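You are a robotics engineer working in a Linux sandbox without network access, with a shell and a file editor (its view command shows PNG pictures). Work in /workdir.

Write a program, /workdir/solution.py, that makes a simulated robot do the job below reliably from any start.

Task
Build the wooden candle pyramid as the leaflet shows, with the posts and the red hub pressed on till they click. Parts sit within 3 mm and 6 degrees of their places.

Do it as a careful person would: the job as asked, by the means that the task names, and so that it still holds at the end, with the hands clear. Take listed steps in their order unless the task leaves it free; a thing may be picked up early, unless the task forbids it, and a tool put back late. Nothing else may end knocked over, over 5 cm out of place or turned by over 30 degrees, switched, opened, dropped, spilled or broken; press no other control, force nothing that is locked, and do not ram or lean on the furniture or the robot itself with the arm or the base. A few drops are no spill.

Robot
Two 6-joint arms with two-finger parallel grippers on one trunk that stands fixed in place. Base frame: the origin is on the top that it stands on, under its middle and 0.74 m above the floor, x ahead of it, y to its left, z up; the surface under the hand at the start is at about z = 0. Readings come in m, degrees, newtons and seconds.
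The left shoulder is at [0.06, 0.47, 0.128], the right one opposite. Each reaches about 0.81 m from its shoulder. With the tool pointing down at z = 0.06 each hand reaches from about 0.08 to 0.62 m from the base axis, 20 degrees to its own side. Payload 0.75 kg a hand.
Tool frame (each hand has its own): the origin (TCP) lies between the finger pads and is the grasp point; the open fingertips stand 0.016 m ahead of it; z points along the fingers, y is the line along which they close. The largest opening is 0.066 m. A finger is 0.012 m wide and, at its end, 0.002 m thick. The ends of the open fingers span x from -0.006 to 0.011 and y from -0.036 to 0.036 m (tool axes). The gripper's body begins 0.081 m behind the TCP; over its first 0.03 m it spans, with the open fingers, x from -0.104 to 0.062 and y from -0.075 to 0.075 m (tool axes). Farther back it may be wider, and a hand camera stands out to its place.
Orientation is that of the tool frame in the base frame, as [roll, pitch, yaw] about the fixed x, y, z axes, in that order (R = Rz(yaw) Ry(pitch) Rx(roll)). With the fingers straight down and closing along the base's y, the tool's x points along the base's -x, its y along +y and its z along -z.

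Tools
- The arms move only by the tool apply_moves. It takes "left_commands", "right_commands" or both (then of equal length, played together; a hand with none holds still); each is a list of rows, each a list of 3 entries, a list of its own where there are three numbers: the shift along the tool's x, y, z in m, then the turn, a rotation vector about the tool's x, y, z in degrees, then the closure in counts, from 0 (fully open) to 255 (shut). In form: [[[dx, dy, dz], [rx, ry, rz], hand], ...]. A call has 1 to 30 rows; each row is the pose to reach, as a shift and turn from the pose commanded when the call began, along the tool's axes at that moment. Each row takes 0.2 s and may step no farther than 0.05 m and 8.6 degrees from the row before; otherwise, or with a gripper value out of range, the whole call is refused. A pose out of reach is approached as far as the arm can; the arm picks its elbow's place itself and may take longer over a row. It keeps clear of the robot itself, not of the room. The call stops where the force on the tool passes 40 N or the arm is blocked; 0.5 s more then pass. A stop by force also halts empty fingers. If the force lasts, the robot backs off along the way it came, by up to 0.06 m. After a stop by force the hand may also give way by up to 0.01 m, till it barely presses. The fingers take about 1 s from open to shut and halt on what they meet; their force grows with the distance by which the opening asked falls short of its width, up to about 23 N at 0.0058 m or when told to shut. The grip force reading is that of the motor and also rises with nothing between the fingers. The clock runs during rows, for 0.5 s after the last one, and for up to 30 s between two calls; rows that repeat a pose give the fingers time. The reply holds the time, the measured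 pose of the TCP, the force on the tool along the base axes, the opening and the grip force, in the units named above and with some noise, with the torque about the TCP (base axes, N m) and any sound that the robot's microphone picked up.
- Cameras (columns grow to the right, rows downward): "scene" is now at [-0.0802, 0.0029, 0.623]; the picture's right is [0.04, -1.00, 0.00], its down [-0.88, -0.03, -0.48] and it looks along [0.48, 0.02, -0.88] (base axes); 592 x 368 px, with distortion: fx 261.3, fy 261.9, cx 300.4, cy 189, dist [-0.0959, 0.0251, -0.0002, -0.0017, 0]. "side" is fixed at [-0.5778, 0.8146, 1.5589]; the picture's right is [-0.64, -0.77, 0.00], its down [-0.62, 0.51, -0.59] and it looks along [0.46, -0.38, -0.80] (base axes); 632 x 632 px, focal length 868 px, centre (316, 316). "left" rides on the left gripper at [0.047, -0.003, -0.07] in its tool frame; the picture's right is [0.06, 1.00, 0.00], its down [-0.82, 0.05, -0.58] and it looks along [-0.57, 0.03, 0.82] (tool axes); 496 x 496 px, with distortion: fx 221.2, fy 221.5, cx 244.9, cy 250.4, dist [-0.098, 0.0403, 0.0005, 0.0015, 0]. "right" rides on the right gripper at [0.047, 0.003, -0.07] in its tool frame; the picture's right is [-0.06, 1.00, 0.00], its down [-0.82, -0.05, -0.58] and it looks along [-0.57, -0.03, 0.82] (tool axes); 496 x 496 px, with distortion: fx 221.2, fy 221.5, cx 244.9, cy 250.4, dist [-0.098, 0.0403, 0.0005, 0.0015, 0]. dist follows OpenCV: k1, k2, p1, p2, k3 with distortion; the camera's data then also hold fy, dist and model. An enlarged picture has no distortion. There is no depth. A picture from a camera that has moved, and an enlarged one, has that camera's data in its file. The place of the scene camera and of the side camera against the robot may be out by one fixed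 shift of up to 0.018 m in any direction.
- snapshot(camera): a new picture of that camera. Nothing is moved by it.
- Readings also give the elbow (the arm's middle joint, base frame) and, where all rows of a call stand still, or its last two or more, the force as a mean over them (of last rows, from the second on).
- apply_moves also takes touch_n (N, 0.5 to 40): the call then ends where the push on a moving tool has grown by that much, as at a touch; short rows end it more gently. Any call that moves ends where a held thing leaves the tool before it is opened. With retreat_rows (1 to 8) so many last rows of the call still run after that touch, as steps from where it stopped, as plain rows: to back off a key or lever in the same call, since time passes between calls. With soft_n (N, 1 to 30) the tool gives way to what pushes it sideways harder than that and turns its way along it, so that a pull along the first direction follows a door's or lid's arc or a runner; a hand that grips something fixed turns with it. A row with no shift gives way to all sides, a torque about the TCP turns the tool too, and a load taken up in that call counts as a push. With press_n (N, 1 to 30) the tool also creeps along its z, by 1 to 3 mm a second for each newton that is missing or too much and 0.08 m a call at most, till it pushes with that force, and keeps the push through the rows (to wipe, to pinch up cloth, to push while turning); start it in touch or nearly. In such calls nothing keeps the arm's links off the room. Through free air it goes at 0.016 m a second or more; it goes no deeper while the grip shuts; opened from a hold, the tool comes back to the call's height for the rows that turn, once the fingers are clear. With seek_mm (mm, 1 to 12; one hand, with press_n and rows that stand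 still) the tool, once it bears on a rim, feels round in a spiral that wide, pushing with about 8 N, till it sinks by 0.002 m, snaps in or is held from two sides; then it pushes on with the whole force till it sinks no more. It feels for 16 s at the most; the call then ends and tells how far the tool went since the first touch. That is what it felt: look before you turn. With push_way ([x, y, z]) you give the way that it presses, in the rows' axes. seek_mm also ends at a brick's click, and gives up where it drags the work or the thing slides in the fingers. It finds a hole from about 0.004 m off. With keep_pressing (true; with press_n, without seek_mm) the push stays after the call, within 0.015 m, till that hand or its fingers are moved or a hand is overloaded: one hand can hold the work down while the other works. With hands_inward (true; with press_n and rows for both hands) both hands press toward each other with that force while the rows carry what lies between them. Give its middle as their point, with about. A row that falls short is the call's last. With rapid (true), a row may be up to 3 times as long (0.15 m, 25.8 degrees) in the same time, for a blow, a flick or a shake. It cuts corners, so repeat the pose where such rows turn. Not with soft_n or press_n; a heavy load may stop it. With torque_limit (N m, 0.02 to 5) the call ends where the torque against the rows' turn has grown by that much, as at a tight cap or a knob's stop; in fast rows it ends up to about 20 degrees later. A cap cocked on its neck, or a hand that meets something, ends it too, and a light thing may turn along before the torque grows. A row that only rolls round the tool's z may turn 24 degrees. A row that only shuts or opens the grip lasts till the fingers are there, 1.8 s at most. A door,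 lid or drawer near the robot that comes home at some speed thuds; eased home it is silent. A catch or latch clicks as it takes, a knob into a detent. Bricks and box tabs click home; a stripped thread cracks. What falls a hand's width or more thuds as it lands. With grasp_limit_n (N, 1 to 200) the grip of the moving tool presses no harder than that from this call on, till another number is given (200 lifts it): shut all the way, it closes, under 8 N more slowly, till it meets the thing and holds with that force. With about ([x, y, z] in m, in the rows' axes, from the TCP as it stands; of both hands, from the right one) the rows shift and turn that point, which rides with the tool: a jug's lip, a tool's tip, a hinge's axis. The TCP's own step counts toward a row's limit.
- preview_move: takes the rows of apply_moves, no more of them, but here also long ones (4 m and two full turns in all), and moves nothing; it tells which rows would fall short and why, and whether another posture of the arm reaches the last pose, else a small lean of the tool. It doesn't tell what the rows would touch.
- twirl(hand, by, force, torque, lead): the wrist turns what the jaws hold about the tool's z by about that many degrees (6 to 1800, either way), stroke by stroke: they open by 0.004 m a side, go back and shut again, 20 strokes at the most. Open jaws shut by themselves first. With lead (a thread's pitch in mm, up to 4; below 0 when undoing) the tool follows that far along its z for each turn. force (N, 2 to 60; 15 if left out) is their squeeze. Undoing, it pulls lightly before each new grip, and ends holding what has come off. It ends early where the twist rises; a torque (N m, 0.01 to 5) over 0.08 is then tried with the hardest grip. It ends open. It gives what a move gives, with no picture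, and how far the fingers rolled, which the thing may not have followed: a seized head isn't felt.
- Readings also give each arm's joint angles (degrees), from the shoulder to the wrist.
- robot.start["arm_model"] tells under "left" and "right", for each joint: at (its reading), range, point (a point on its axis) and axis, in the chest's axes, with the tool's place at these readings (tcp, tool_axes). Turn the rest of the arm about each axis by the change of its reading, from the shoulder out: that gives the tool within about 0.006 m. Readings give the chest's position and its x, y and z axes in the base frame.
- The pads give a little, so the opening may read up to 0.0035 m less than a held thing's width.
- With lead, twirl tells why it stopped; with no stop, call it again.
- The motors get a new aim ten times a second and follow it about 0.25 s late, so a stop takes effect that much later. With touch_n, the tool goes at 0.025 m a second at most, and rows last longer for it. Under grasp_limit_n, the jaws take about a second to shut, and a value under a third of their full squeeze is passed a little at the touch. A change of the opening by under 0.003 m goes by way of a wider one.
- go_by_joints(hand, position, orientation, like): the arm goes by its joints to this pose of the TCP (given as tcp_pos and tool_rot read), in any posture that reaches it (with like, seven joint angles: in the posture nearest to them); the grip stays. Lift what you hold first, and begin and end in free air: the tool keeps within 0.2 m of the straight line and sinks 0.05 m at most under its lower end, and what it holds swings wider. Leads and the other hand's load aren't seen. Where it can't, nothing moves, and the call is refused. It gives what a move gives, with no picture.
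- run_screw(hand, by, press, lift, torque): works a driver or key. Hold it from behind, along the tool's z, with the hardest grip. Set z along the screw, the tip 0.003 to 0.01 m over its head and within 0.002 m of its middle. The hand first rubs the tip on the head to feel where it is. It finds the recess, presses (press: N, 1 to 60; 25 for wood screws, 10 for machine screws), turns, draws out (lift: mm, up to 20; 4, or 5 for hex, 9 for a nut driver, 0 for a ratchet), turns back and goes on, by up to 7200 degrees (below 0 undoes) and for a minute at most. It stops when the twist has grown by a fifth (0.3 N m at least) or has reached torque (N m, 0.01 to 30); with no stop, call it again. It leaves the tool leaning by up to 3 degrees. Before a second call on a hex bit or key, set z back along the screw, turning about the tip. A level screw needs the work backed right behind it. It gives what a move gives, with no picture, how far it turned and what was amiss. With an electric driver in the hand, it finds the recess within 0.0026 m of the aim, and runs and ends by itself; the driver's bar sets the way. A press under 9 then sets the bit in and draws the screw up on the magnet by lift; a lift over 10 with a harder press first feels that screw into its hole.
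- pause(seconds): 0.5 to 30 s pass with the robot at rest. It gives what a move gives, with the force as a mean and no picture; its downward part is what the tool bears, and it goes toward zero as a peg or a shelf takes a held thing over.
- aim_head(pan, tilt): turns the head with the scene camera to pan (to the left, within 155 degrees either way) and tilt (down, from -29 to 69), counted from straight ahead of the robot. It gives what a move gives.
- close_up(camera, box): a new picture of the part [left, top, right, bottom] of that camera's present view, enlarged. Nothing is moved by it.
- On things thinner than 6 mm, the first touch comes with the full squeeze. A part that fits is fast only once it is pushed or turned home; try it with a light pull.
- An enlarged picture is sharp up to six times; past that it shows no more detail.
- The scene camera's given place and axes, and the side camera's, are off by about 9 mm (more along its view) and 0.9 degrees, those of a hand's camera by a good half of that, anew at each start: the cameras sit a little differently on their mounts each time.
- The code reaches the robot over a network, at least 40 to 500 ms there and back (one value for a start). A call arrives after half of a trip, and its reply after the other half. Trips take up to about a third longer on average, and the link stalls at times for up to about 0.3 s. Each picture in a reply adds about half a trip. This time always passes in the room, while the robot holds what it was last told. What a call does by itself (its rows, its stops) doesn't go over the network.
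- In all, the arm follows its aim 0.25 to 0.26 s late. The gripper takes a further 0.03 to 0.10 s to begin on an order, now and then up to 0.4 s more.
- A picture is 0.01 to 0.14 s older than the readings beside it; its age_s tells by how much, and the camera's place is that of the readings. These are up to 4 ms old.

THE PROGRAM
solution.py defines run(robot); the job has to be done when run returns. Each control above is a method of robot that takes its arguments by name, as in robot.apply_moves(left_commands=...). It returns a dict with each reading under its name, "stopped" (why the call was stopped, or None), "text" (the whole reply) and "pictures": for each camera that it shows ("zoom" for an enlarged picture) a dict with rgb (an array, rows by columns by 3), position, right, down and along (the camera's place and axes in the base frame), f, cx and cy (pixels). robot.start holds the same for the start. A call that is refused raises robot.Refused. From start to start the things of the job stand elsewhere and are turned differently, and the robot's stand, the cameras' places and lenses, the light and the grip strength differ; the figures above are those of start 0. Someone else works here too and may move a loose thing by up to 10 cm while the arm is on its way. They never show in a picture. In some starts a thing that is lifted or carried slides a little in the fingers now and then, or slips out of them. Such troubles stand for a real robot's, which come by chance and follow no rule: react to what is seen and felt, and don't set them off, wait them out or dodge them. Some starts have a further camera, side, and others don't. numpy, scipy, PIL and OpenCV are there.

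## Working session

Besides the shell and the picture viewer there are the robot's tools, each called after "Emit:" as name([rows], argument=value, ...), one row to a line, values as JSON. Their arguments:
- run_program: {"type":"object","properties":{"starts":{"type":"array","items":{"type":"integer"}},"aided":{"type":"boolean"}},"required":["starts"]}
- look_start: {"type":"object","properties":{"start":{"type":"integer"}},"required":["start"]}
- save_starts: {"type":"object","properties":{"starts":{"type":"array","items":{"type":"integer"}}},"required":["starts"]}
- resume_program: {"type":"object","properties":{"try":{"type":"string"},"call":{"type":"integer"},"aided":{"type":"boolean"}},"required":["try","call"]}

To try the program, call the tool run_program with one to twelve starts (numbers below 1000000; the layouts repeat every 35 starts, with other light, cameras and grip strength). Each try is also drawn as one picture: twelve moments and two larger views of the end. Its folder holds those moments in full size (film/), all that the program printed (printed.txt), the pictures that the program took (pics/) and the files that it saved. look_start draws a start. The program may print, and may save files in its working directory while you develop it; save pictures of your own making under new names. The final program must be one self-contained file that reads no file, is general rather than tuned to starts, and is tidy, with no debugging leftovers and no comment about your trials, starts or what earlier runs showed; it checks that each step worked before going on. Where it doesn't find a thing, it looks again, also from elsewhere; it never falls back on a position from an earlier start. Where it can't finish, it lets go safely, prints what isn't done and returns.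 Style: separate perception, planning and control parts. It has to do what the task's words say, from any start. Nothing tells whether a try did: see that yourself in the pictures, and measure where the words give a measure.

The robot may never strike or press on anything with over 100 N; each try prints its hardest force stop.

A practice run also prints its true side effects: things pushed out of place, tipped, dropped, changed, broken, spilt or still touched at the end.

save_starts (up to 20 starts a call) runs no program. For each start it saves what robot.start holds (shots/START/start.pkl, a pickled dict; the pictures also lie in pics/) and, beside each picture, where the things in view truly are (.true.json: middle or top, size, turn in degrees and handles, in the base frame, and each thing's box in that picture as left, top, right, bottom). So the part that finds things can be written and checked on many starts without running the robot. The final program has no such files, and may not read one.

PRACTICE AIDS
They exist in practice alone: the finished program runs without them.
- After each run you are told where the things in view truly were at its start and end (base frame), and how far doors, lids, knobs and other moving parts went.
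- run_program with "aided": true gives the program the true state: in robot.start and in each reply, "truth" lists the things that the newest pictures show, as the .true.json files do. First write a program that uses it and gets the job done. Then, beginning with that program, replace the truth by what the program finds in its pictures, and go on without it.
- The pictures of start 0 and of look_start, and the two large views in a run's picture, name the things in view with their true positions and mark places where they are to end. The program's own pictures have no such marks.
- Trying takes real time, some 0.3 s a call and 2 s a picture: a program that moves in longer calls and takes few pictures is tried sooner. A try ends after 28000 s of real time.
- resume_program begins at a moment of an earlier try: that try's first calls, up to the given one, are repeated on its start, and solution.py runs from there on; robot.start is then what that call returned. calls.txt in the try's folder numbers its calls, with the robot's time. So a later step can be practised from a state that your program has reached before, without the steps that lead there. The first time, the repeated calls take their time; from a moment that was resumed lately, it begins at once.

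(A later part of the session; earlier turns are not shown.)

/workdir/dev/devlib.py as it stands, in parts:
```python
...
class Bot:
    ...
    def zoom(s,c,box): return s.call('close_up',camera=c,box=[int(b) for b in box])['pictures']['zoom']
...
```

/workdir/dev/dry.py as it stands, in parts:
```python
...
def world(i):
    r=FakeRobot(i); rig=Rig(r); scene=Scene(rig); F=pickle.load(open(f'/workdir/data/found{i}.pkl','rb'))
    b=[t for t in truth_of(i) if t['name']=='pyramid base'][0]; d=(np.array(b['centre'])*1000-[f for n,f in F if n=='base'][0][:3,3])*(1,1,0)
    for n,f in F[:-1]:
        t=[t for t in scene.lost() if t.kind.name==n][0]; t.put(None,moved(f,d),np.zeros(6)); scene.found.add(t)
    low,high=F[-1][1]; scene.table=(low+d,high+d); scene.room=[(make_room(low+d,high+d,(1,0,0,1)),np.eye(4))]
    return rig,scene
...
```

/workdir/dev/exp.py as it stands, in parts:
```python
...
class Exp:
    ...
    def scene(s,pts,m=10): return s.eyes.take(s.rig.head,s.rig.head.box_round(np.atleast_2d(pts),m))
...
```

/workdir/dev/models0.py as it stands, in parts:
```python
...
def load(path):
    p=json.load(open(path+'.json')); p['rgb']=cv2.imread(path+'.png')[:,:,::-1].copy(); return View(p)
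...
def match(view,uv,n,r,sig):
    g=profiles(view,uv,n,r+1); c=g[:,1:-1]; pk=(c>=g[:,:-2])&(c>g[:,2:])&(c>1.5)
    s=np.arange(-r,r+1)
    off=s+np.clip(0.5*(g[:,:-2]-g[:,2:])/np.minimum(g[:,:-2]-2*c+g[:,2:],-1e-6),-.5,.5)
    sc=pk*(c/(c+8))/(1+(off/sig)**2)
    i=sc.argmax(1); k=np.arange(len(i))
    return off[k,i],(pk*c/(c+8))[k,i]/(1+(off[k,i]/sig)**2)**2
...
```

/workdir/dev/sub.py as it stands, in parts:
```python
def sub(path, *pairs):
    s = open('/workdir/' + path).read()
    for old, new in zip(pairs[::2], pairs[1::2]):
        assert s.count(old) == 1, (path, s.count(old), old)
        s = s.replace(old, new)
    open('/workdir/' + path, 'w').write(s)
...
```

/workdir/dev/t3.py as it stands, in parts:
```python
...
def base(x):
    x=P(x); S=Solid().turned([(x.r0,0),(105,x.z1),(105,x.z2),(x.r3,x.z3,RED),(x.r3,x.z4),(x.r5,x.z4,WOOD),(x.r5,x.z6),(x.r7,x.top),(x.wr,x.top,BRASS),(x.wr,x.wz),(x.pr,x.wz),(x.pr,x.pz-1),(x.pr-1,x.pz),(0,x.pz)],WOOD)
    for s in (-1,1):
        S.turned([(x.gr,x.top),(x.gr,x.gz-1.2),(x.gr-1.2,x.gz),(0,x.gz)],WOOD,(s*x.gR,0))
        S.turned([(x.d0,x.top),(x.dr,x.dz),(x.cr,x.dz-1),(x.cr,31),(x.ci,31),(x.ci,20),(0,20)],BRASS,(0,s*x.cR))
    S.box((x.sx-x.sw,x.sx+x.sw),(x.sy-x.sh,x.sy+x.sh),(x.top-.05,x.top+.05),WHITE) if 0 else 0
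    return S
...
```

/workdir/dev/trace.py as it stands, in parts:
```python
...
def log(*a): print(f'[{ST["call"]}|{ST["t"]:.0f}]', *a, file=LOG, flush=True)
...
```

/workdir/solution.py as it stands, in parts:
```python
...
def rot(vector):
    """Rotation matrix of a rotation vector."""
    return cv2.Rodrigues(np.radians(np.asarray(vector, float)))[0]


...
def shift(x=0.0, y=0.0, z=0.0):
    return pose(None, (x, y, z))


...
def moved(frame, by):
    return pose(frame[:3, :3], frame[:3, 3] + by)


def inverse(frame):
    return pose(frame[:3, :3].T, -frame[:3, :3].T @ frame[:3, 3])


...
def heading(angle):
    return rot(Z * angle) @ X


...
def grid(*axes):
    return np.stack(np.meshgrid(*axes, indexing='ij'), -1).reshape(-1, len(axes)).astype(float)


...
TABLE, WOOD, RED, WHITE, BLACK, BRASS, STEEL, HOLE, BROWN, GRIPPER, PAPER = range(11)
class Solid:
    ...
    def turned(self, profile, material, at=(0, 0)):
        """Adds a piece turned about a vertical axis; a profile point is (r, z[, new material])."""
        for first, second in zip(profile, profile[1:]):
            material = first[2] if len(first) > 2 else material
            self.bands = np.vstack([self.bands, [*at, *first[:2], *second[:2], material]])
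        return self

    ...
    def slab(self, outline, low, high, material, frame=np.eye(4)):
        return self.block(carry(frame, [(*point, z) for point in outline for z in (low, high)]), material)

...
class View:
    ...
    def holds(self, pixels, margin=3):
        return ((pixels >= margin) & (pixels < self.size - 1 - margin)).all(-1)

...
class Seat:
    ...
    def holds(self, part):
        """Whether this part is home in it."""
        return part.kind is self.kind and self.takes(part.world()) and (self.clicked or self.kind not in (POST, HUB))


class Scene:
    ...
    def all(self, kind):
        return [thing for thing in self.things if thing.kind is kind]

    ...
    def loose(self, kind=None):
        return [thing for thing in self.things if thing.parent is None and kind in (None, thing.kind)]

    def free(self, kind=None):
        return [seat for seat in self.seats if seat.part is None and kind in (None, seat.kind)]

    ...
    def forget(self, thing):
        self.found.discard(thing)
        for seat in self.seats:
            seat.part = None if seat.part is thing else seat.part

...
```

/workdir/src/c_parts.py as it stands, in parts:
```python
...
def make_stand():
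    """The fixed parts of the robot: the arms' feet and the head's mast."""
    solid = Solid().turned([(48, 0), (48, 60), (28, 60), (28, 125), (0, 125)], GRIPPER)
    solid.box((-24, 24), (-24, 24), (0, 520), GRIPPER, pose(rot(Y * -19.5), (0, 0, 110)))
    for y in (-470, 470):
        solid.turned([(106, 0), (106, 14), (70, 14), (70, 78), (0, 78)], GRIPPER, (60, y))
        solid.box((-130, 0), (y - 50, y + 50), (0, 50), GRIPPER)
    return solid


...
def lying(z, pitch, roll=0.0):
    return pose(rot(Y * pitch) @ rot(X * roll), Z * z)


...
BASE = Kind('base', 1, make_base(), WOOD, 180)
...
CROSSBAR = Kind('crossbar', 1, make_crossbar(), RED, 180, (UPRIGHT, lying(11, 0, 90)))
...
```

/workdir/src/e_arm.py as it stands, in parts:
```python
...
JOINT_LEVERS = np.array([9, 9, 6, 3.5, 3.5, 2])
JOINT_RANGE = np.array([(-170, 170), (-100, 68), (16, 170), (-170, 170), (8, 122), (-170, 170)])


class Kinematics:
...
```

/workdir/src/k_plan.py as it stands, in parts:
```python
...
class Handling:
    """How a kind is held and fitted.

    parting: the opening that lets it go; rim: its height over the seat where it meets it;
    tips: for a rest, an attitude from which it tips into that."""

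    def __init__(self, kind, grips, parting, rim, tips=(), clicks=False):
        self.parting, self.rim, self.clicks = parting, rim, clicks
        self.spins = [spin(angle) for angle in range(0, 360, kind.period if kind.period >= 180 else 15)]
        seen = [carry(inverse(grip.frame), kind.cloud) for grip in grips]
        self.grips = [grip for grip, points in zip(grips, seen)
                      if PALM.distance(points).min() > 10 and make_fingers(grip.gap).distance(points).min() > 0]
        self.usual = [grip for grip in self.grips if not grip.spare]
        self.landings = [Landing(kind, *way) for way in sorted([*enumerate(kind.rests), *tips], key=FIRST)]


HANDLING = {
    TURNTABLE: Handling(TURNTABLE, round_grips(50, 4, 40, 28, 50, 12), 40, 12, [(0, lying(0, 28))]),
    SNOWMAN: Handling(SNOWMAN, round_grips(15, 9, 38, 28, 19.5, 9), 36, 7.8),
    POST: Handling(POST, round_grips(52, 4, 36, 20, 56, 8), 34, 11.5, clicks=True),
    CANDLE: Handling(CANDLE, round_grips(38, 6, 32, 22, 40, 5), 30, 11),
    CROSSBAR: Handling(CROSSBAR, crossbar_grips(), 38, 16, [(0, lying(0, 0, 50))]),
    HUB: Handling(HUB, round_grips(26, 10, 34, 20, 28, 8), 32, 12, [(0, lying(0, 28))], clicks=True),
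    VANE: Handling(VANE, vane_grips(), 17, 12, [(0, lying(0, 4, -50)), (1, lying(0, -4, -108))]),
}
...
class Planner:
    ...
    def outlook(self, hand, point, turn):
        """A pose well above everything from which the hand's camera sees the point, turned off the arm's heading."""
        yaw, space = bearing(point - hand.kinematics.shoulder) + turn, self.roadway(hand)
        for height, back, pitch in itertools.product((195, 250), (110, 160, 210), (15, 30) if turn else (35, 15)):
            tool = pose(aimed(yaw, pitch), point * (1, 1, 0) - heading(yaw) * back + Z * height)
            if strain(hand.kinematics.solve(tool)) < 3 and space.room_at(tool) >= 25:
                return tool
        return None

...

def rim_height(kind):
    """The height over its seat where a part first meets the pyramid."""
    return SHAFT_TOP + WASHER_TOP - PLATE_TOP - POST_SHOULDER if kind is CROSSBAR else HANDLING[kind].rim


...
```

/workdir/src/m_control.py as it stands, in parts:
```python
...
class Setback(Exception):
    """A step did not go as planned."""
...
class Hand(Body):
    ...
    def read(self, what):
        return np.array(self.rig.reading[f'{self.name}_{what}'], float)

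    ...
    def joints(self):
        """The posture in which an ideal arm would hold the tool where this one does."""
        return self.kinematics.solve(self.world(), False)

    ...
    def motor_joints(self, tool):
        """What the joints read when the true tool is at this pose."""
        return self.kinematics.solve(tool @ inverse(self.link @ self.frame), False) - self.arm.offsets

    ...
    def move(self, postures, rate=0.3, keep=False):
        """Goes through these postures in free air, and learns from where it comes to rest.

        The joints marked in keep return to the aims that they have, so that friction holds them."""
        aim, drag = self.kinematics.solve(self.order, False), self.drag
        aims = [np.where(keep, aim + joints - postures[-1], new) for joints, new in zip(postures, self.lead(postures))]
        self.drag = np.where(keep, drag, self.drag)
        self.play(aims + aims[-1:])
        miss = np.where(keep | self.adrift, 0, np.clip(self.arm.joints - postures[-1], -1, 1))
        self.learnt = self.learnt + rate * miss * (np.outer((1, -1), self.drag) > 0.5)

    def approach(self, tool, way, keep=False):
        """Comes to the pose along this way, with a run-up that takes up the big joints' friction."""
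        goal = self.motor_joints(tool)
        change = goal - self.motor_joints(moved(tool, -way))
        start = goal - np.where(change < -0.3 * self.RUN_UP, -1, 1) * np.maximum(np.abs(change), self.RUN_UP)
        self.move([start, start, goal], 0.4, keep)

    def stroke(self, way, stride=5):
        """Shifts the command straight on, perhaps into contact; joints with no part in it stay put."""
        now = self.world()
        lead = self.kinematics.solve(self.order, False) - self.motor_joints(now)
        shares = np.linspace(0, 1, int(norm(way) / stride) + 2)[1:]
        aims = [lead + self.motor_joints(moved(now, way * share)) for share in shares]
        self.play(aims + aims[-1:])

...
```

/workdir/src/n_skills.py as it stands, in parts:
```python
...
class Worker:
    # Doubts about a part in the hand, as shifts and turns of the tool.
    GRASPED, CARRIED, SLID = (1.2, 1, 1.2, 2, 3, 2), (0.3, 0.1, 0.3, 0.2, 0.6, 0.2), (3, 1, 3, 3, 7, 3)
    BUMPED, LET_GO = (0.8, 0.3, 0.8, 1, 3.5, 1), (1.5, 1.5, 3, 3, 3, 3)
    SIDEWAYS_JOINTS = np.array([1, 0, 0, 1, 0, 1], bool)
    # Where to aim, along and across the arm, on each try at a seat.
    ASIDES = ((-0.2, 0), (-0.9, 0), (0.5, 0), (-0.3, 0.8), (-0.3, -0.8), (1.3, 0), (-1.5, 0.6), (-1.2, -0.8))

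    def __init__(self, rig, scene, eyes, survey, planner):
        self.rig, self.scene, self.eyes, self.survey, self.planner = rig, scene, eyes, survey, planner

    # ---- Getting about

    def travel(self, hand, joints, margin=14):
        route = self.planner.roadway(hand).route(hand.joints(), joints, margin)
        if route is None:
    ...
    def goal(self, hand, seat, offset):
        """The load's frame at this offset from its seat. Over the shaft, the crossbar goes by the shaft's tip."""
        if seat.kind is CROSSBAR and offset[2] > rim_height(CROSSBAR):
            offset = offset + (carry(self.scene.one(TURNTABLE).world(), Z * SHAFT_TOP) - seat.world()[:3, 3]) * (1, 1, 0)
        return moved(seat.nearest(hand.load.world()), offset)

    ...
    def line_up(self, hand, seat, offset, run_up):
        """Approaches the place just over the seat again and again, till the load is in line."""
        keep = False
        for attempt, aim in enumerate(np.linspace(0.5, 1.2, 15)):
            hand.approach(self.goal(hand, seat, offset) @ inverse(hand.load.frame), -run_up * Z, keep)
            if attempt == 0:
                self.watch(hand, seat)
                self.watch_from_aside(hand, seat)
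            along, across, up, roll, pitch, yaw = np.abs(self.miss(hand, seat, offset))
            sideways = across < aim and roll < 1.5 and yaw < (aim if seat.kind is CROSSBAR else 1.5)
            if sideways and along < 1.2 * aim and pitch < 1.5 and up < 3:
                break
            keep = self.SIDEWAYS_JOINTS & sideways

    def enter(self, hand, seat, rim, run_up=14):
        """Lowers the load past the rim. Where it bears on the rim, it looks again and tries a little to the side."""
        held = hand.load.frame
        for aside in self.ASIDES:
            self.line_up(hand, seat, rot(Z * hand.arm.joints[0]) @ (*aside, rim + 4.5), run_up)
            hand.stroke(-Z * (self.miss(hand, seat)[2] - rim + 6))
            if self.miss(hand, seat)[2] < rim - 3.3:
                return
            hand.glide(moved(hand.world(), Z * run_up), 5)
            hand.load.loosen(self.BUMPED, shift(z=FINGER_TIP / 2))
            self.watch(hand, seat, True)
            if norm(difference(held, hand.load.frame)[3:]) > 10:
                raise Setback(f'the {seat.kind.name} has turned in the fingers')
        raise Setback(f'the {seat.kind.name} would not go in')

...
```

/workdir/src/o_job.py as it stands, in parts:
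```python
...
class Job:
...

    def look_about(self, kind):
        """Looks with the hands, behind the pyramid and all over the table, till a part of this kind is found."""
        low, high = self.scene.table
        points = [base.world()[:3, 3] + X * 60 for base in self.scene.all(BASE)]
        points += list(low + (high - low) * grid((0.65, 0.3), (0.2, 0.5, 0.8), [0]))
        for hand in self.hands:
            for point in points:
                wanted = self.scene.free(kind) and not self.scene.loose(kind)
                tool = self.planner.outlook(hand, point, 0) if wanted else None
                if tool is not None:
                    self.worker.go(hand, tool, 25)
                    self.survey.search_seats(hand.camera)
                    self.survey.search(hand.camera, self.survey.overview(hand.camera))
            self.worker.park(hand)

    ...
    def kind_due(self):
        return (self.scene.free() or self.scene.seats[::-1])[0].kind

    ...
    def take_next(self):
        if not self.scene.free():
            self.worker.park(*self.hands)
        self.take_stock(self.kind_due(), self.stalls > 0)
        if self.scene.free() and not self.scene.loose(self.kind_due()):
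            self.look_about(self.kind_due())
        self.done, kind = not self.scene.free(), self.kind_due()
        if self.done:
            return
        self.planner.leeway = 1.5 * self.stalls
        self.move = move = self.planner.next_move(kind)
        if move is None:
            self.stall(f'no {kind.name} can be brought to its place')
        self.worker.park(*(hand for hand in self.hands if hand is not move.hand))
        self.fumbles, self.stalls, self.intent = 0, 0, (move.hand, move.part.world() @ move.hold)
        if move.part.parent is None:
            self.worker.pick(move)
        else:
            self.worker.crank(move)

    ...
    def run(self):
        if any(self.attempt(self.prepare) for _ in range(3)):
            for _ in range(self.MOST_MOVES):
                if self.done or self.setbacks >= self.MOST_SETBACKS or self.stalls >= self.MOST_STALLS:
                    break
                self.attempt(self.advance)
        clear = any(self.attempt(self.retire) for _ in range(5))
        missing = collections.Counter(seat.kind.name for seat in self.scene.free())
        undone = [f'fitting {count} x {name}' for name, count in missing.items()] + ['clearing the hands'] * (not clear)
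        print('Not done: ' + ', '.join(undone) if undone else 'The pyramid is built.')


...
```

```bash
cd /workdir; grep -n "def turned\|def slab\|def block\|def box" -A12 src/b_solids.py | head -80; sed -n 1,155p src/j_space.py
```

```text
19:    def turned(self, profile, material, at=(0, 0)):
20-        """Adds a piece turned about a vertical axis; a profile point is (r, z[, new material])."""
21-        for first, second in zip(profile, profile[1:]):
22-            material = first[2] if len(first) > 2 else material
23-            self.bands = np.vstack([self.bands, [*at, *first[:2], *second[:2], material]])
24-        return self
25-
26:    def block(self, corners, material):
27-        corners = np.asarray(corners, float)
28-        hull = ConvexHull(corners)
29-        self.blocks.append((np.unique(hull.equations.round(5), axis=0), material, corners))
30-        for face, others in enumerate(hull.neighbors):
31-            for k, other in enumerate(others):
32-                if other > face and hull.equations[face, :3] @ hull.equations[other, :3] < 0.9995:
33-                    self.lines = np.vstack([self.lines, [corners[np.delete(hull.simplices[face], k)]]])
34-        return self
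35-
36:    def slab(self, outline, low, high, material, frame=np.eye(4)):
37-        return self.block(carry(frame, [(*point, z) for point in outline for z in (low, high)]), material)
38-
39:    def box(self, xs, ys, zs, material, frame=np.eye(4)):
40-        return self.block(carry(frame, list(itertools.product(xs, ys, zs))), material)
41-
42-    def corners(self):
43-        """Points whose hull holds the solid."""
44-        ring = np.array([heading(angle) for angle in range(0, 360, 30)])
45-        rings = [ring * r + (x, y, z) for x, y, r0, z0, r1, z1, _ in self.bands for r, z in ((r0, z0), (r1, z1))]
46-        return np.vstack(rings + [corners for _, _, corners in self.blocks])
47-
48-    def bounds(self):
49-        """Middle and radius of a ball that holds the solid."""
50-        if self._bounds is None:
51-            points = self.corners()


# ======================================================================================
# Planning: free space, and routes through it
# ======================================================================================

TOOL = 6
# The robot itself keeps its hands this far off the feet of its arms.
FOOT, FOOT_MARGIN = Solid().turned([(0, 0), (85, 0), (85, 60), (0, 60)], GRIPPER), 24


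def bunches(link, points, margins, size=16):
    """Splits a link's points into equal groups of neighbours. A row is: x, y, z, the room to keep, the link."""
    groups, done = [np.c_[points, np.broadcast_to(margins, len(points)), np.full(len(points), link)]], []
    while groups:
        group = groups.pop()
        if len(group) <= size:
            done.append(np.resize(group, (size, 5)))
        else:
            group = group[np.argsort(group[:, np.ptp(group[:, :3], axis=0).argmax()])]
            groups += np.split(group, [size * -(-len(group) // (2 * size))])
    return np.array(done)


@functools.lru_cache(32)
def arm_bunches(gap):
    tips, whole = make_fingers(gap, False).cloud(4), make_fingers(gap).cloud(9)
    hand = np.vstack([tips, whole[whole[:, 2] < -30.5], PALM.cloud(10)])
    links = [solid.cloud(22) for solid in LINKS]
    links[1] = links[1][links[1][:, 2] > 45]
    return np.vstack([bunches(TOOL, hand, np.interp(hand[:, 2], (-90, -30, 10), (7, 4, 1))),
                      *(bunches(link, links[link], 12) for link in range(1, len(links)))])


def clears_table(tool, gap):
    """Whether the hand, at this pose, stays above the table."""
    rows = arm_bunches(round(gap)).reshape(-1, 5)
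    return (rows[:, :3] @ tool[2, :3] + tool[2, 3] - rows[:, 3])[rows[:, 4] == TOOL].min() > 0


class Space:
    """What one arm must keep clear of, with its fingers at a gap and perhaps a load in them.

    Its taboos are the tool poses at which something went wrong before."""

    def __init__(self, kinematics, shapes, gap, load=None, leeway=0, taboos=()):
        self.kinematics, self.taboos = kinematics, np.reshape(taboos, (-1, 4, 4))
        rows = arm_bunches(round(gap)) if load is None else np.vstack([arm_bunches(round(gap)), bunches(TOOL, load, 1)])
        self.points, self.margins, self.links = rows[..., :3], rows[..., 3] - leeway, rows[:, 0, 4].astype(int)
        self.bare = (self.links == TOOL) & (np.arange(len(rows)) < len(arm_bunches(round(gap))))
        self.middles = (self.points.min(1) + self.points.max(1)) / 2
        self.radii = (np.linalg.norm(self.points - self.middles[:, None], axis=2) + self.margins).max(1)
        self.shapes = [(solid, inverse(frame)) for solid, frame in shapes]
        self.balls = np.array([(*carry(frame, solid.bounds()[0]), solid.bounds()[1]) for solid, frame in shapes])

    def rooms(self, postures, enough):
        """The least spare room of the arm in each posture; below 0 it does not fit."""
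        frames = np.stack(self.kinematics.frames(postures), 1)
        places = frames[:, self.links, :3]
        middles = (places[..., :3] @ self.middles[..., None])[..., 0] + places[..., 3]
        least = np.full(len(postures), float(enough))

        def narrow(distance, posture, bunch):
            close = distance(middles[posture, bunch, None], posture)[:, 0] - self.radii[bunch] < least[posture]
            posture, bunch = posture[close], bunch[close]
            if len(posture):
                place = places[posture, bunch]
                points = self.points[bunch] @ place[..., :3].transpose(0, 2, 1) + place[:, None, :, 3]
                np.minimum.at(least, posture, (distance(points, posture) - self.margins[bunch]).min(1))

        narrow(lambda points, _: points[..., 2], *np.nonzero(middles[..., 2] - self.radii < enough))
        apart = cdist(middles.reshape(-1, 3), self.balls[:, :3]).reshape(*middles.shape[:2], -1)
        near = apart - self.balls[:, 3] - self.radii[:, None] < enough
        for index in np.flatnonzero(near.any((0, 1))):
            solid, inward = self.shapes[index]
            narrow(lambda points, _: solid.distance(carry(inward, points)), *np.nonzero(near[..., index]))
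        foot = self.kinematics.shoulder * (1, 1, 0)
        narrow(lambda points, _: FOOT.distance(points - foot) - FOOT_MARGIN,
               *np.nonzero(self.bare & (np.linalg.norm(middles - foot, axis=2) < 200)))
        for link, solid in enumerate(LINKS[:3]):
            own = frames[:, link]
            narrow(lambda points, posture: solid.distance((points - own[posture, None, :3, 3]) @ own[posture, :3, :3]),
                   *np.nonzero(np.tile(self.links == TOOL, (len(postures), 1))))
        return least

    def dislike(self, tool):
        """How near this pose is to the taboos."""
        apart = (self.taboos - tool)[:, :3] * (2, 2, 2, 0.04)
        return float(np.exp(-(apart ** 2).sum((1, 2))).sum()) if len(apart) else 0.0

    def room(self, joints, enough=25.0):
        return float(self.rooms(np.array([joints]), enough)[0])

    def room_at(self, *tools, enough=25.0):
        """The least room at these tool poses."""
        postures = [self.kinematics.solve(tool) for tool in tools]
        return self.rooms(np.array(postures), enough).min() if all(map(is_sound, postures)) else -np.inf

    def room_along(self, tool, *ways, enough=25.0):
        """The least room at this pose and on straight ways from it."""
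        room = self.room_at(tool, enough=enough)
        tools = [moved(tool, way * share) for way in ways for share in np.linspace(0, 1, int(norm(way) / 12) + 2)[1:]]
        return room if room < 0 else self.room_at(*tools, enough=room)

    def route(self, start, goal, margin, grace=0):
        """Postures from start to goal, joined by straight lines of the joints; None if there are none.

        The margin is less near an end that has less room, and begins to grow at the distance `grace` from it."""
        ends = np.array([start, goal])
        places, spare = self.kinematics.forward(ends)[:, :3, 3], self.rooms(ends, 8.0) - 1

        def clear(postures):
            away = (cdist(self.kinematics.forward(postures)[:, :3, 3], places) - grace).clip(0)
            need = (spare + 0.1 * away).min(1).clip(None, margin)
            return self.rooms(postures, need.max()) >= need

        def joins(first, second):
            postures = np.linspace(first, second, int(joint_travel(second - first) / 12) + 5)[1:-1]
            return clear(postures[::5]).all() and clear(postures).all()

        if joins(start, goal):
            return [goal]
        vias = np.array(self.detours(start, goal) + self.detours(goal, start))
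        nodes = np.vstack([ends, vias[clear(vias)]])
        lengths, checked = cdist(nodes * JOINT_LEVERS, nodes * JOINT_LEVERS) + 120, set()
        lengths[0, 1] = lengths[1, 0] = 0
        for _ in range(600):
            following, path = dijkstra(lengths, indices=1, return_predecessors=True)[1], [0]
            while path[-1] > 1 or len(path) == 1:
                path.append(following[path[-1]])
            if path[-1] < 0:
                break
            for leg in sorted(set(zip(path, path[1:])) - checked):
                if not joins(*nodes[list(leg)]):
                    lengths[leg] = lengths[leg[::-1]] = 0
                    break
                checked.add(leg)
            else:
                return list(nodes[path[1:]])
        return self.route(start, goal, margin, grace + 50) if grace < 100 else None

    def detours(self, joints, other):
        """Postures above and beside this one, and high ones on the way to the other."""
        tool = self.kinematics.forward(joints)
        ways = [Z * up + heading(joints[0] + turn) * aside for up, aside in ((10, 35), (60, 50), (130, 80))
                for turn in range(0, 360, 60)] + [Z * 40, Z * 90, Z * 160, -50 * tool[:3, 2], -110 * tool[:3, 2]]
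        vias = [self.kinematics.solve(moved(tool, way)) for way in ways]
        for lean, bend in ((0, 70), (-12, 85), (10, 45), (-10, 55)):
            vias += [np.array([joints[0], lean, bend, 0, 70, twist]) for twist in (joints[5], other[5])]
        return list(filter(is_sound, vias))


def joint_travel(change):
    """Roughly how far the gripper's points move for this change of the joints."""
    return norm(change * JOINT_LEVERS)
```

```bash
cd /workdir; head -60 runs/030_start46/calls.txt | cut -c1-120 | head -40; grep -n "vane" runs/030_start46/log.txt | head -30; tail -30 runs/030_start46/log.txt | cut -c1-200
```

```text
1 0.9 s go_by_joints
2 5.1 s apply_moves
3 6.2 s go_by_joints
4 10.4 s apply_moves
5 11.7 s aim_head
6 12.0 s close_up
7 12.7 s close_up
8 15.2 s close_up
9 15.9 s close_up
10 20.4 s close_up
11 21.3 s close_up
12 23.9 s close_up
13 24.8 s close_up
14 28.2 s close_up
15 29.1 s close_up
16 30.2 s close_up
17 31.3 s close_up
18 32.4 s close_up
19 33.5 s close_up
20 34.7 s close_up
21 36.3 s close_up
22 37.5 s close_up
23 38.4 s close_up
24 39.2 s close_up
25 40.1 s close_up
26 40.9 s close_up
27 41.6 s close_up
28 42.4 s close_up
29 43.1 s close_up
30 43.7 s close_up
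31 46.3 s close_up
32 47.5 s close_up
33 48.9 s close_up
34 50.6 s close_up
35 51.7 s close_up
36 52.9 s close_up
37 54.2 s close_up
38 55.1 s close_up
39 55.9 s close_up
40 57.5 s close_up
16:[14|12]   fit 7 scene vane ok sup 0.93 n 206 sur 0.2 [-0.17 -0.54 -0.04 -0.7  -0.64  0.08]
17:[14|12]   FOUND vane [398.8 394.8  21. ] yaw -180 tilt 3.4
18:[15|12]   fit 8 scene vane ok sup 0.92 n 219 sur 0.7 [ 2.11  0.41  0.29 -1.6   0.8  -2.28]
19:[15|12]   FOUND vane [477.9 313.   12.7] yaw -70 tilt 34.6
20:[16|12]   fit 9 scene vane ok sup 0.91 n 210 sur 0.5 [-0.12 -0.52 -0.64 -1.27 -0.28 -2.09]
21:[16|12]   FOUND vane [526.7 166.3  12.8] yaw -109 tilt 33.9
22:[17|12]   fit 10 scene vane ok sup 0.88 n 210 sur 1.0 [ 2.47  1.39  0.78 -1.94  0.81 -3.91]
23:[17|12]   FOUND vane [342.1 269.2  12.6] yaw -111 tilt 34.9
24:[18|12]   fit 11 scene vane ok sup 0.92 n 218 sur 0.7 [-2.32 -0.74 -0.94 -1.43 -1.79  0.94]
25:[18|12]   FOUND vane [182.7 257.1  13. ] yaw 64 tilt 33.7
26:[19|12]   fit 12 scene vane FAIL sup 0.49 n 212 sur 0.5 [ 0.97  1.48  0.91  0.23  0.72 -0.78]
27:[19|12]   FORGET vane [159.1 444.6  13. ] yaw 53 tilt 32.8
28:[20|12]   fit 13 scene vane FAIL sup 0.18 n 220 sur 0.8 [ 1.05 -1.24 -0.43 -0.37  1.62  3.66]
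29:[20|12]   FORGET vane [ 378.5 -268.5   13. ] yaw 153 tilt 32.8
30:[21|12]   fit 14 scene vane FAIL sup 0.19 n 218 sur 0.7 [ 2.75 -1.   -0.06  0.52  2.66 -2.67]
31:[21|12]   FORGET vane [ 340.2 -338.3   13. ] yaw 143 tilt 32.8
32:[22|12]   fit 15 scene vane FAIL sup 0.15 n 223 sur 2.3 [ -6.84  -0.27  -2.25   0.43 -10.53   0.37]
33:[22|12]   FORGET vane [259.9 524.1  13. ] yaw -157 tilt 32.8
48:[33|12]   fit 23 scene vane FAIL sup 0.39 n 156 sur 2.2 [ 0.99  7.2   1.99 -5.68  3.24 -7.27]
49:[33|12]   FORGET vane [141.4 463.5  13. ] yaw 11 tilt 157.7
50:[34|12]   fit 24 scene vane FAIL sup 0.22 n 214 sur 0.4 [ 0.57  1.24  0.83 -1.08 -1.    2.6 ]
51:[34|12]   FORGET vane [138.  483.7  13. ] yaw 13 tilt 32.8
52:[35|12]   fit 25 scene vane FAIL sup 0.11 n 217 sur 1.3 [ 5.43  1.55  4.19  0.98 -2.57 -0.25]
53:[35|12]   FORGET vane [231.2 507.2   5.5] yaw -166 tilt 79.1
54:[36|12]   fit 26 scene vane FAIL sup 0.21 n 208 sur 3.8 [ -9.48   0.39  -2.89   2.5  -16.94  -0.06]
55:[36|12]   FORGET vane [260.  499.7  13. ] yaw -177 tilt 32.8
56:[37|12]   fit 27 scene vane FAIL sup 0.09 n 189 sur 0.5 [ 1.11  0.05 -0.59  0.53 -3.44 -0.19]
57:[37|12]   FORGET vane [199.5 518.8   5.5] yaw -66 tilt 79.1
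58:[38|12]   fit 28 scene vane FAIL sup 0.12 n 212 sur 2.2 [-6.48  0.25 -1.95 -0.41 -9.85 -1.03]
59:[38|12]   FORGET vane [256.9 532.9  13. ] yaw -147 tilt 32.8
[616|1157]   head says [ 0.87 -0.38 -0.86  0.47 -0.65] 0.92/203 0.92/219
[617|1160]     approach off by [-1.58 -2.63 -0.52] joints [-0.31 -0.16  0.29  0.02  0.04  0.1 ] drag [ 1.  1.  1. -1. -1.  1.] 
[618|1162]     approach off by [ 0.52 -0.47 -0.01] joints [-0.09  0.3  -0.49  0.12  0.44  0.2 ] drag [ 1.  1.  1. -1. -1.  1.] 
[618|1162]   lined up in 4 [ 0.44 -0.43 -0.03  0.18  0.19 -0.36] aside [-0.2  0. ]
[619|1164]   stroke -10.5 [-0.7   0.12  2.48  0.15  0.32 -0.09] F [ 1.  -3.7  2.8] gap 7.5 q [-51.  15.  77. -14.  72.  34.]
[620|1165]   stroke -4.5 [ 0.11 -0.12 -0.48  0.12  0.1   0.02] F [ 1.9 -3.2  4.3] gap 7.5 q [-52.  15.  78. -14.  71.  34.]
[621|1165]   fit 247 left vane ok sup 0.82 n 89 sur 0.4 [ 0.01 -0.03  0.03  0.03  0.02 -0.05]
[621|1165]   fit 248 left hub ok sup 0.89 n 137 sur 2.2 [-0.54  0.41  0.34  0.02 -0.06  0.18]
[623|1169]   swing gain 59 by 80
[626|1175]   fit 249 left hub ok sup 0.87 n 197 sur 0.4 [ 0.03 -0.41 -0.08  0.09 -0.07 -0.51]
[626|1175]   turned hub by -21.5 lead 4183
[626|1175]   fit 250 left vane ok sup 0.90 n 187 sur 1.2 [ 0.49  0.29 -0.06 -2.39  2.45  0.32]
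[626|1175]   LEFT vane seated [ 0.46  0.24 -0.08 -2.34  2.39  0.21]
[626|1175]   TRUTH [271.  57. 175.] 154.0 5 believed [312.7  37.2 176.3] yaw 154 tilt 3.6
[627|1175]   presence bas 0.94, rac 0.64, tur 0.88, cro 0.69, hub 1.00, van 1.00, van 1.00, van 0.85, van 0.89, van 0.95, van 0.84, pos 0.98, pos 1.00, can 0.54, can 1.00 
[627|1175] !!!!! SETBACK no vane can be brought to its place
[628|1175]   presence bas 0.94, rac 0.63, tur 0.88, cro 0.70, hub 1.00, van 1.00, van 1.00, van 0.85, van 0.89, van 0.95, van 0.83, pos 0.98, pos 1.00, can 0.54, can 1.00 
[628|1175] travel left to [399. 422. 373.] [ -8.  -8.  72.   0. 100.   0.] room 25.0 25.0
[630|1184]   fit 251 scene base ok sup 0.96 n 245 sur 0.8 [-0.42  0.14  0.02 -0.01  0.01  0.08]
[631|1184]   fit 252 scene vane ok sup 0.46/0.74 n 191 sur 0.9 [ 2.68  2.02 -0.39 -2.54 -2.   -3.06]
[631|1184] !!!!! SETBACK no vane can be brought to its place
[632|1184]   presence bas 0.94, rac 0.64, tur 0.89, cro 0.70, hub 0.60, van 0.94, van 0.94, van 0.87, van 0.85, van 0.96, van 0.87, pos 0.98, pos 1.00, can 0.59, can 1.00 
[633|1184]   fit 253 scene base ok sup 0.96 n 244 sur 0.2 [-0.04  0.04  0.01 -0.01  0.    0.01]
[634|1184]   fit 254 scene vane ok sup 0.75 n 190 sur 0.2 [-0.44  0.39 -0.3  -0.06 -0.04 -0.05]
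[634|1184] !!!!! SETBACK no vane can be brought to its place
[635|1184]   presence bas 0.94, rac 0.63, tur 0.89, cro 0.70, hub 0.60, van 0.94, van 0.94, van 0.87, van 0.85, van 0.95, van 0.87, pos 0.99, pos 1.00, can 0.59, can 1.00 
[636|1184]   fit 255 scene base ok sup 0.96 n 245 sur 0.2 [-0.03 -0.    0.02 -0.   -0.    0.01]
[637|1184]   fit 256 scene vane ok sup 0.75 n 190 sur 0.1 [-0.34  0.28 -0.22 -0.04 -0.03 -0.03]
[637|1184] !!!!! SETBACK no vane can be brought to its place
[637|1184] END free ['vane'] real 1957 cpu 194 {'measure': 82, 'measure_turning': 41, 'search': 37, 'route': 7, 'next_move': 19, 'seat_for': 1, 'spot_for': 3}
```

```bash
cd /workdir; cat > /tmp/e1.py <<'E'
exec(open('/workdir/dev/sub.py').read())
sub('src/c_parts.py', """        solid.turned([(106, 0), (106, 14), (70, 14), (70, 78), (0, 78)], GRIPPER, (60, y))
""", """        solid.slab([108 * heading(22.5 + 45 * k)[:2] for k in range(8)], 0, 6, GRIPPER, shift(60, y))
        solid.turned([(68, 6), (68, 78), (0, 78)], GRIPPER, (60, y))
""")
sub('src/e_arm.py', """JOINT_RANGE = np.array([(-170, 170), (-100, 68), (16, 170), (-170, 170), (8, 122), (-170, 170)])
""", """JOINT_RANGE = np.array([(-170, 170), (-100, 68), (16, 170), (-170, 170), (8, 122), (-170, 170)])
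STRETCHED = 22
""")
sub('src/m_control.py', """        miss = np.where(keep | self.adrift, 0, np.clip(self.arm.joints - postures[-1], -1, 1))
        self.learnt = self.learnt + rate * miss * (np.outer((1, -1), self.drag) > 0.5)
""", """        if not self.adrift and postures[-1][2] > STRETCHED:
            miss = np.where(keep, 0, np.clip(self.arm.joints - postures[-1], -1, 1))
            self.learnt = np.clip(self.learnt + rate * miss * (np.outer((1, -1), self.drag) > 0.5), -1, 1)
""")
sub('src/k_plan.py', """    parting: the opening that lets it go; rim: its height over the seat where it meets it;
    tips: for a rest, an attitude from which it tips into that.\"\"\"

    def __init__(self, kind, grips, parting, rim, tips=(), clicks=False):
        self.parting, self.rim, self.clicks = parting, rim, clicks
""", """    parting: the opening that lets it go; rim: its height over the seat where it meets it;
    tips: for a rest, an attitude from which it tips into that; short: how far short of the seat to aim along the arm.\"\"\"

    def __init__(self, kind, grips, parting, rim, tips=(), clicks=False, short=0.4):
        self.parting, self.rim, self.clicks, self.short = parting, rim, clicks, short
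""",
"38, 28, 19.5, 9), 36, 7.8),", "38, 28, 19.5, 9), 36, 7.8, short=0.9),",
"(1, lying(0, -4, -108))]),", "(1, lying(0, -4, -108))], short=0.2),",
"""        for height, back, pitch in itertools.product((195, 250), (110, 160, 210), (15, 30) if turn else (35, 15)):
""", """        stances = [*itertools.product((110, 160, 210), (15, 30) if turn else (35, 15)), (20, -10), (-30, -20)]
        for height, (back, pitch) in itertools.product((195, 250), stances):
""",
"""def rim_height(kind):""", """class Aim:
    \"\"\"The odds of where seats truly are, against where one hand sees them: along and across its arm.\"\"\"

    PLACES = grid(*[np.linspace(-3.6, 3.6, 25)] * 2)
    FRESH = (1 + np.square(PLACES).sum(1) / 1.5) ** -2.5

    def __init__(self):
        self.odds = self.FRESH / self.FRESH.sum()

    def chances(self, aims):
        \"\"\"How likely a part goes in at each of these aims, for each true place.\"\"\"
        return 0.02 + 0.9 * np.exp(-(cdist(aims, self.PLACES) / 1.5) ** 3)

    def best(self):
        return self.PLACES[(self.chances(self.PLACES) @ self.odds).argmax()]

    def learn(self, aim, entered):
        chance = self.chances([aim])[0]
        odds = self.odds * (chance if entered else 1 - chance)
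        self.odds = odds / odds.sum()

    def renew(self):
        \"\"\"Allows for another part and posture.\"\"\"
        self.odds = 0.85 * self.odds + 0.15 * self.FRESH / self.FRESH.sum()


def rim_height(kind):""")
sub('src/n_skills.py', """    # Where to aim, along and across the arm, on each try at a seat.
    ASIDES = ((-0.2, 0), (-0.9, 0), (0.5, 0), (-0.3, 0.8), (-0.3, -0.8), (1.3, 0), (-1.5, 0.6), (-1.2, -0.8))
""", "",
"""self.planner = rig, scene, eyes, survey, planner
""", """self.planner = rig, scene, eyes, survey, planner
        self.aims = {hand: Aim() for hand in rig.hands.values()}
""",
"""        for attempt, aim in enumerate(np.linspace(0.5, 1.2, 15)):
            hand.approach(self.goal(hand, seat, offset) @ inverse(hand.load.frame), -run_up * Z, keep)
""", """        for attempt, slack in enumerate([*np.linspace(0.5, 1.2, 15), 2]):
            tool = self.goal(hand, seat, offset) @ inverse(hand.load.frame)
            if hand.motor_joints(moved(tool, run_up * Z))[2] < STRETCHED:
                raise Setback(f'the seat is out of reach as the {seat.kind.name} is held')
            hand.approach(tool, -run_up * Z, keep)
""",
"""            sideways = across < aim and roll < 1.5 and yaw < (aim if seat.kind is CROSSBAR else 1.5)
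            if sideways and along < 1.2 * aim and pitch < 1.5 and up < 3:
                break
            keep = self.SIDEWAYS_JOINTS & sideways
""", """            sideways = across < slack and roll < 1.5 and yaw < (slack if seat.kind is CROSSBAR else 1.5)
            if sideways and along < 1.2 * slack and pitch < 1.5 and up < 3:
                return
            keep = self.SIDEWAYS_JOINTS & sideways
        if max(along, across) > 3 or up > 6:
            raise Setback(f'the {seat.kind.name} does not come in line')
""",
"""        held = hand.load.frame
        for aside in self.ASIDES:
            self.line_up(hand, seat, rot(Z * hand.arm.joints[0]) @ (*aside, rim + 4.5), run_up)
            hand.stroke(-Z * (self.miss(hand, seat)[2] - rim + 6))
            if self.miss(hand, seat)[2] < rim - 3.3:
                return
""", """        held, aim, over = hand.load.frame, self.aims[hand], np.array([-HANDLING[seat.kind].short, 0, rim + 4.5])
        aim.renew()
        for _ in range(8):
            axes = rot(Z * hand.arm.joints[0])
            self.line_up(hand, seat, axes @ (over + (*aim.best(), 0)), run_up)
            place = self.miss(hand, seat, axes @ over)[:2]
            hand.stroke(-Z * (self.miss(hand, seat)[2] - rim + 6))
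            entered = self.miss(hand, seat)[2] < rim - 3.3
            aim.learn(place, entered)
            if entered:
                return
""")
sub('src/o_job.py', """    def look_about(self, kind):
        \"\"\"Looks with the hands, behind the pyramid and all over the table, till a part of this kind is found.\"\"\"
        low, high = self.scene.table
        points = [base.world()[:3, 3] + X * 60 for base in self.scene.all(BASE)]
""", """    def look_about(self, kind):
        \"\"\"Looks with the hands till a part of this kind is found: where it was, behind the pyramid, and all over.\"\"\"
        low, high = self.scene.table
        points = [part.world()[:3, 3] for part in self.scene.loose(kind)]
        for part in self.scene.loose(kind):
            self.scene.forget(part)
        points += [base.world()[:3, 3] + X * 60 for base in self.scene.all(BASE)]
""",
"""        if self.scene.free() and not self.scene.loose(self.kind_due()):
""", """        if self.scene.free() and (self.stalls == 2 or not self.scene.loose(self.kind_due())):
""",
"""        missing = collections.Counter(seat.kind.name for seat in self.scene.free())
""", """        missing = collections.Counter(seat.kind.name for seat in self.scene.seats if not (seat.part and seat.holds(seat.part)))
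""")
E
python /tmp/e1.py; ./build.sh; awk 'length>130' solution.py; python dev/names.py | grep -v "unused local"; cat dev/dry.py; grep -n "close_up" runs/030_start46/calls.txt | sed -n 1,5p; grep -n "mount\|prepared" runs/030_start46/log.txt
```

```text
2553 solution.py
unused globals ['CUP_FLOOR', 'SLOT_RING', 'VANE_SEAT', 'run']
attrs unknown ['Counter', 'Refused', 'as_euler', 'as_matrix', 'as_rotvec', 'at', 'equations', 'from_euler', 'from_matrix', 'hand', 'itemgetter', 'neighbors', 'simplices', 'spot', 'start', 'suppress']
never read []
long lines []
"""planner dry run: python dev/dry.py [drop] N..."""
exec(open('/workdir/dev/lib.py').read()); exec(open('/workdir/dev/fake.py').read())
def world(i):
    r=FakeRobot(i); rig=Rig(r); scene=Scene(rig); F=pickle.load(open(f'/workdir/data/found{i}.pkl','rb'))
    b=[t for t in truth_of(i) if t['name']=='pyramid base'][0]; d=(np.array(b['centre'])*1000-[f for n,f in F if n=='base'][0][:3,3])*(1,1,0)
    for n,f in F[:-1]:
        t=[t for t in scene.lost() if t.kind.name==n][0]; t.put(None,moved(f,d),np.zeros(6)); scene.found.add(t)
    low,high=F[-1][1]; scene.table=(low+d,high+d); scene.room=[(make_room(low+d,high+d,(1,0,0,1)),np.eye(4))]
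    return rig,scene
def goto(P,h,T,out,margin=14):
    q=T if T.shape==(6,) else h.kinematics.solve(T,False); t=time.time(); w=P.roadway(h).route(h.joints(),q,margin); RT[0]+=time.time()-t
    if w is None: out.append('**NOROUTE**'); return False
    h.arm.joints=q; return True
def gap(rig,h,g): rig.reading[h.name+'_finger_gap']=g/1000
RT=[0]
def drop(scene,kind,rng):
    part=scene.loose(kind)[rng.integers(len(scene.loose(kind)))]; p=part.world()[:3,3]*(1,1,0); b=scene.one(BASE).world()[:3,3]
    for _ in range(200):
        k=rng.integers(1,len(kind.rests)); f=shift(*(p+(b-p)*rng.uniform(0,.6)+np.r_[rng.normal(0,35,2),0]))@spin(rng.uniform(0,360))@kind.landed(kind.rests[k])
        if scene.clearance(kind,f,part,*scene.hands.values())>0: part.put(None,f,np.zeros(6)); return f'[{kind.name} r{k}]'
def dry(i,seed=None,setup=None):
    rig,scene=world(i); P=Planner(scene); out=[]; t0=time.time(); RT[0]=0; rng=np.random.default_rng(seed); dropped=set(); stalls=0
    for h in rig.hands.values(): h.arm.joints=h.parking
    if setup: only=setup(scene,rng,out); dropped=set(KINDS)
    for h in rig.hands.values() if seed is None else ():
        for turn in (45,0,-45):
            T=P.outlook(h,scene.one(BASE).world()[:3,3],turn)
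            goto(P,h,T,out,25) if T is not None else out.append('**NOLOOK**')
        goto(P,h,h.parking,out)
    n=0
    while scene.free() and n<(12 if setup else 50) and not (setup and not scene.free(only)):
        n+=1; kind=scene.free()[0].kind
        if seed is not None and kind not in dropped: dropped.add(kind); out.append(drop(scene,kind,rng))
        P.leeway=1.5*stalls; m=P.next_move(kind)
        if m is None:
            stalls+=1; out.append('stall')
            if stalls<4: continue
            out.append(f'**{kind.name} NONE**'+str([(t.world()[:3,3].round(),round(yaw_of(t.world())),kind.leans(t.world()).argmin()) for t in scene.loose(kind)])); stalls=0
            if seed is None or setup: break
            seat=scene.free()[0]; seat.clicked=True; part=scene.loose(kind)[0]; part.put(None,seat.world(),np.zeros(6)); scene.settle(part,np.zeros(6)); continue
        h=m.hand; stalls=0
        for o in rig.hands.values():
            if o is not h and o.arm.joints is not o.parking: goto(P,o,o.parking,out)
        gap(rig,h,min(h.gap,m.grip.gap)); T=m.part.world()@m.hold; tag='@'; seat=None
        if not goto(P,h,T@shift(z=-45),out): P.taboos[h].append(T); continue
        if m.part.parent is None:
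            h.arm.joints=h.kinematics.solve(moved(T,Z*35)); h.load=m.part.put(h,inverse(m.hold),np.zeros(6)); gap(rig,h,{VANE:8,SNOWMAN:21.5,CROSSBAR:21.5 if abs(m.hold[1,1])>.5 else 11}.get(kind,13))
            for _ in range(4):
                place=None if m.grip.spare else P.seat_for(h); tag=''
                if place: seat,F=place; seat.clicked=True; rise=rim_height(kind)+27
                else: F=P.spot_for(h,m.spot); rise=35; tag='>'
                if goto(P,h,moved(F,Z*rise)@m.hold,out): break
                P.taboos[h].append(F@m.hold); m=m._replace(spot=None)
            T=F@m.hold; g=P.held_grip(h,bool(place)).gap
            if not place and kind.leans(F).min()>3:
                l=min(HANDLING[kind].landings,key=lambda l: abs(tilt_of(l.attitude)-tilt_of(F))); c=carry(F,kind.solid.bounds()[0])*(1,1,0)
                F=shift(*c)@spin(bearing(F[:3,0]))@kind.landed(kind.rests[l.rest]); tag+='t'
            if not place: tag+=str(kind.leans(F).argmin())
            m.part.put(None,F,np.zeros(6)); seat=scene.settle(m.part,np.zeros(6)); h.load=None; gap(rig,h,g)
        if tag=='@' or seat and kind is VANE:
            tools=P.swing(h,T,kind)[1]
            if tools: a=rotvec(tools[-1]@inverse(T))[2]; scene.one(TURNTABLE).change(spin(a-np.sign(a)*12)); T=tools[-1]; tag+=f'~{a:.0f}'
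        h.arm.joints=h.kinematics.solve(T@shift(z=-45))
        out.append(f'{kind.name[:3]}{h.name[0].upper()}{m.cost:.0f}{tag}')
    print(i,' '.join(map(str,out)),f'| {time.time()-t0:.0f}s routes {RT[0]:.0f}s',flush=True)
    return rig,scene,P
if __name__=='__main__':
    seed=int(sys.argv[1][4:]) if sys.argv[1].startswith('drop') else None
    for i in map(int,sys.argv[1+(seed is not None):]): dry(i,None if seed is None else seed*100+i)
6:6 12.0 s close_up
7:7 12.7 s close_up
8:8 15.2 s close_up
9:9 15.9 s close_up
10:10 20.4 s close_up
62:[44|64] mount left True [-5.71  1.62  7.63 -0.24  0.14  0.22]
70:[55|90] mount right True [ -3.55  -2.09 -11.18   0.31   0.     0.34]
78:[63|112] prepared; lost [] offsets [-1.2   0.2  -0.49  2.15 -0.5   1.45] [-0.4   0.1   0.3   0.31  0.54 -2.2 ] table (array([ -62.32, -577.07,   -0.  ]), array([783.31, 629.47,   0.  ]))
```

```bash
cd /workdir; export OMP_NUM_THREADS=1; python - <<'E'
import re,glob,json
d='runs/030_start46'
fit={int(m[1]) for l in open(d+'/log.txt') for m in [re.match(r'\[(\d+)\|\d+\]\s+fit',l)] if m}
calls=[int(l.split()[0]) for l in open(d+'/calls.txt') if 'close_up' in l]; Z=sorted(glob.glob(d+'/pics/*zoom.png'))
for c,z in list(zip(calls,Z))[:38]:
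    p=json.load(open(z[:-4]+'.json')); print(c,c in fit,round(p['f']),round(p['cx']),round(p['cy']),end=' | ')
E
sed -n 34,61p runs/030_start46/log.txt | grep FOUND; cat dev/fake.py
```

```text
6 False 276 298 190 | 7 False 276 298 190 | 8 True 711 525 474 | 9 True 1052 340 299 | 10 True 1153 803 434 | 11 True 1188 -112 457 | 12 True 1480 515 -108 | 13 True 1726 -33 761 | 14 True 1601 1182 451 | 15 True 1718 892 697 | 16 True 1770 564 747 | 17 True 1753 855 402 | 18 True 1735 1078 136 | 19 True 1606 1474 99 | 20 True 1680 -282 414 | 21 True 1680 -451 348 | 22 True 1454 1396 166 | 23 True 1677 -455 353 | 24 True 1680 -276 420 | 25 True 1742 -275 83 | 26 True 1775 -92 133 | 27 True 1770 -56 492 | 28 True 1691 -563 311 | 29 True 1684 -463 -115 | 30 False 733 308 338 | 31 False 737 308 107 | 32 False 686 738 335 | 33 True 1444 1374 140 | 34 True 1491 1427 81 | 35 True 1523 1445 106 | 36 True 1453 1400 156 | 37 True 1612 1466 166 | 38 True 1481 1416 163 | 39 False 688 739 109 | 40 True 1606 1474 93 | 42 False 373 244 272 | 44 False 373 244 272 | 46 True 392 248 395 | [23|12]   FOUND post [ 268.6 -284.8    0. ] yaw 0 tilt 0.0
[24|12]   FOUND post [ 302.6 -223.1    0. ] yaw 0 tilt 0.0
[25|12]   FOUND snowman [ 178.5 -207.6    0. ] yaw 0 tilt 0.0
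[26|12]   FOUND snowman [ 199.5 -139.     0. ] yaw 0 tilt 0.0
[27|12]   FOUND snowman [ 358.4 -141.6    0. ] yaw 0 tilt 0.0
[28|12]   FOUND candle [ 272.7 -342.    -0. ] yaw 5 tilt 0.0
[29|12]   FOUND candle [  96.8 -264.2   -0. ] yaw 5 tilt 0.0
[40|12]   FOUND vane [150.2 457.3  13. ] yaw 23 tilt 148.9
"""offline stand-in for the robot: scene close-ups from saved tiles"""
class FakeRobot:
    F=1100
    def __init__(s,i):
        s.d=d=pickle.load(open(f'/workdir/data/{i}.pkl','rb')); s.start={**d['start'],**d['reading'],'pictures':{c:d[c] for c in ('scene','left','right')}}; s.n=0
        s.c=np.array([1700,1100.]); s.big=np.zeros((2200,3400,3),np.uint8)
        for k,t in enumerate([d['full']]+d['tiles']):
            g=s.F/t['f']; M=np.array([[g,0,s.c[0]-g*t['cx']],[0,g,s.c[1]-g*t['cy']]])
            cv2.warpAffine(t['rgb'],M,(3400,2200),s.big,cv2.INTER_CUBIC,cv2.BORDER_TRANSPARENT)
    def close_up(s,camera,box):
        p=s.d['scene']; s.n+=1; K=np.array([[p['f'],0,p['cx']],[0,p['fy'],p['cy']],[0,0,1]])
        if box[2]-box[0]>580: return {'text':'','pictures':{'zoom':s.d['full']}}
        c=cv2.undistortPoints(np.array(box,float).reshape(2,1,2),K,np.array(p['dist']))[:,0]
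        f=592/(c[1,0]-c[0,0]); h=int(f*(c[1,1]-c[0,1])); cx,cy=-f*c[0]; g=f/s.F
        src=s.big if g>.8 else cv2.GaussianBlur(s.big,(0,0),.35/g)
        rgb=cv2.warpAffine(src,np.array([[g,0,cx-g*s.c[0]],[0,g,cy-g*s.c[1]]]),(592,h),flags=cv2.INTER_CUBIC)
        return {'text':'','pictures':{'zoom':dict(rgb=rgb,f=f,cx=cx,cy=cy,**{k:p[k] for k in('position','right','down','along')})}}
```

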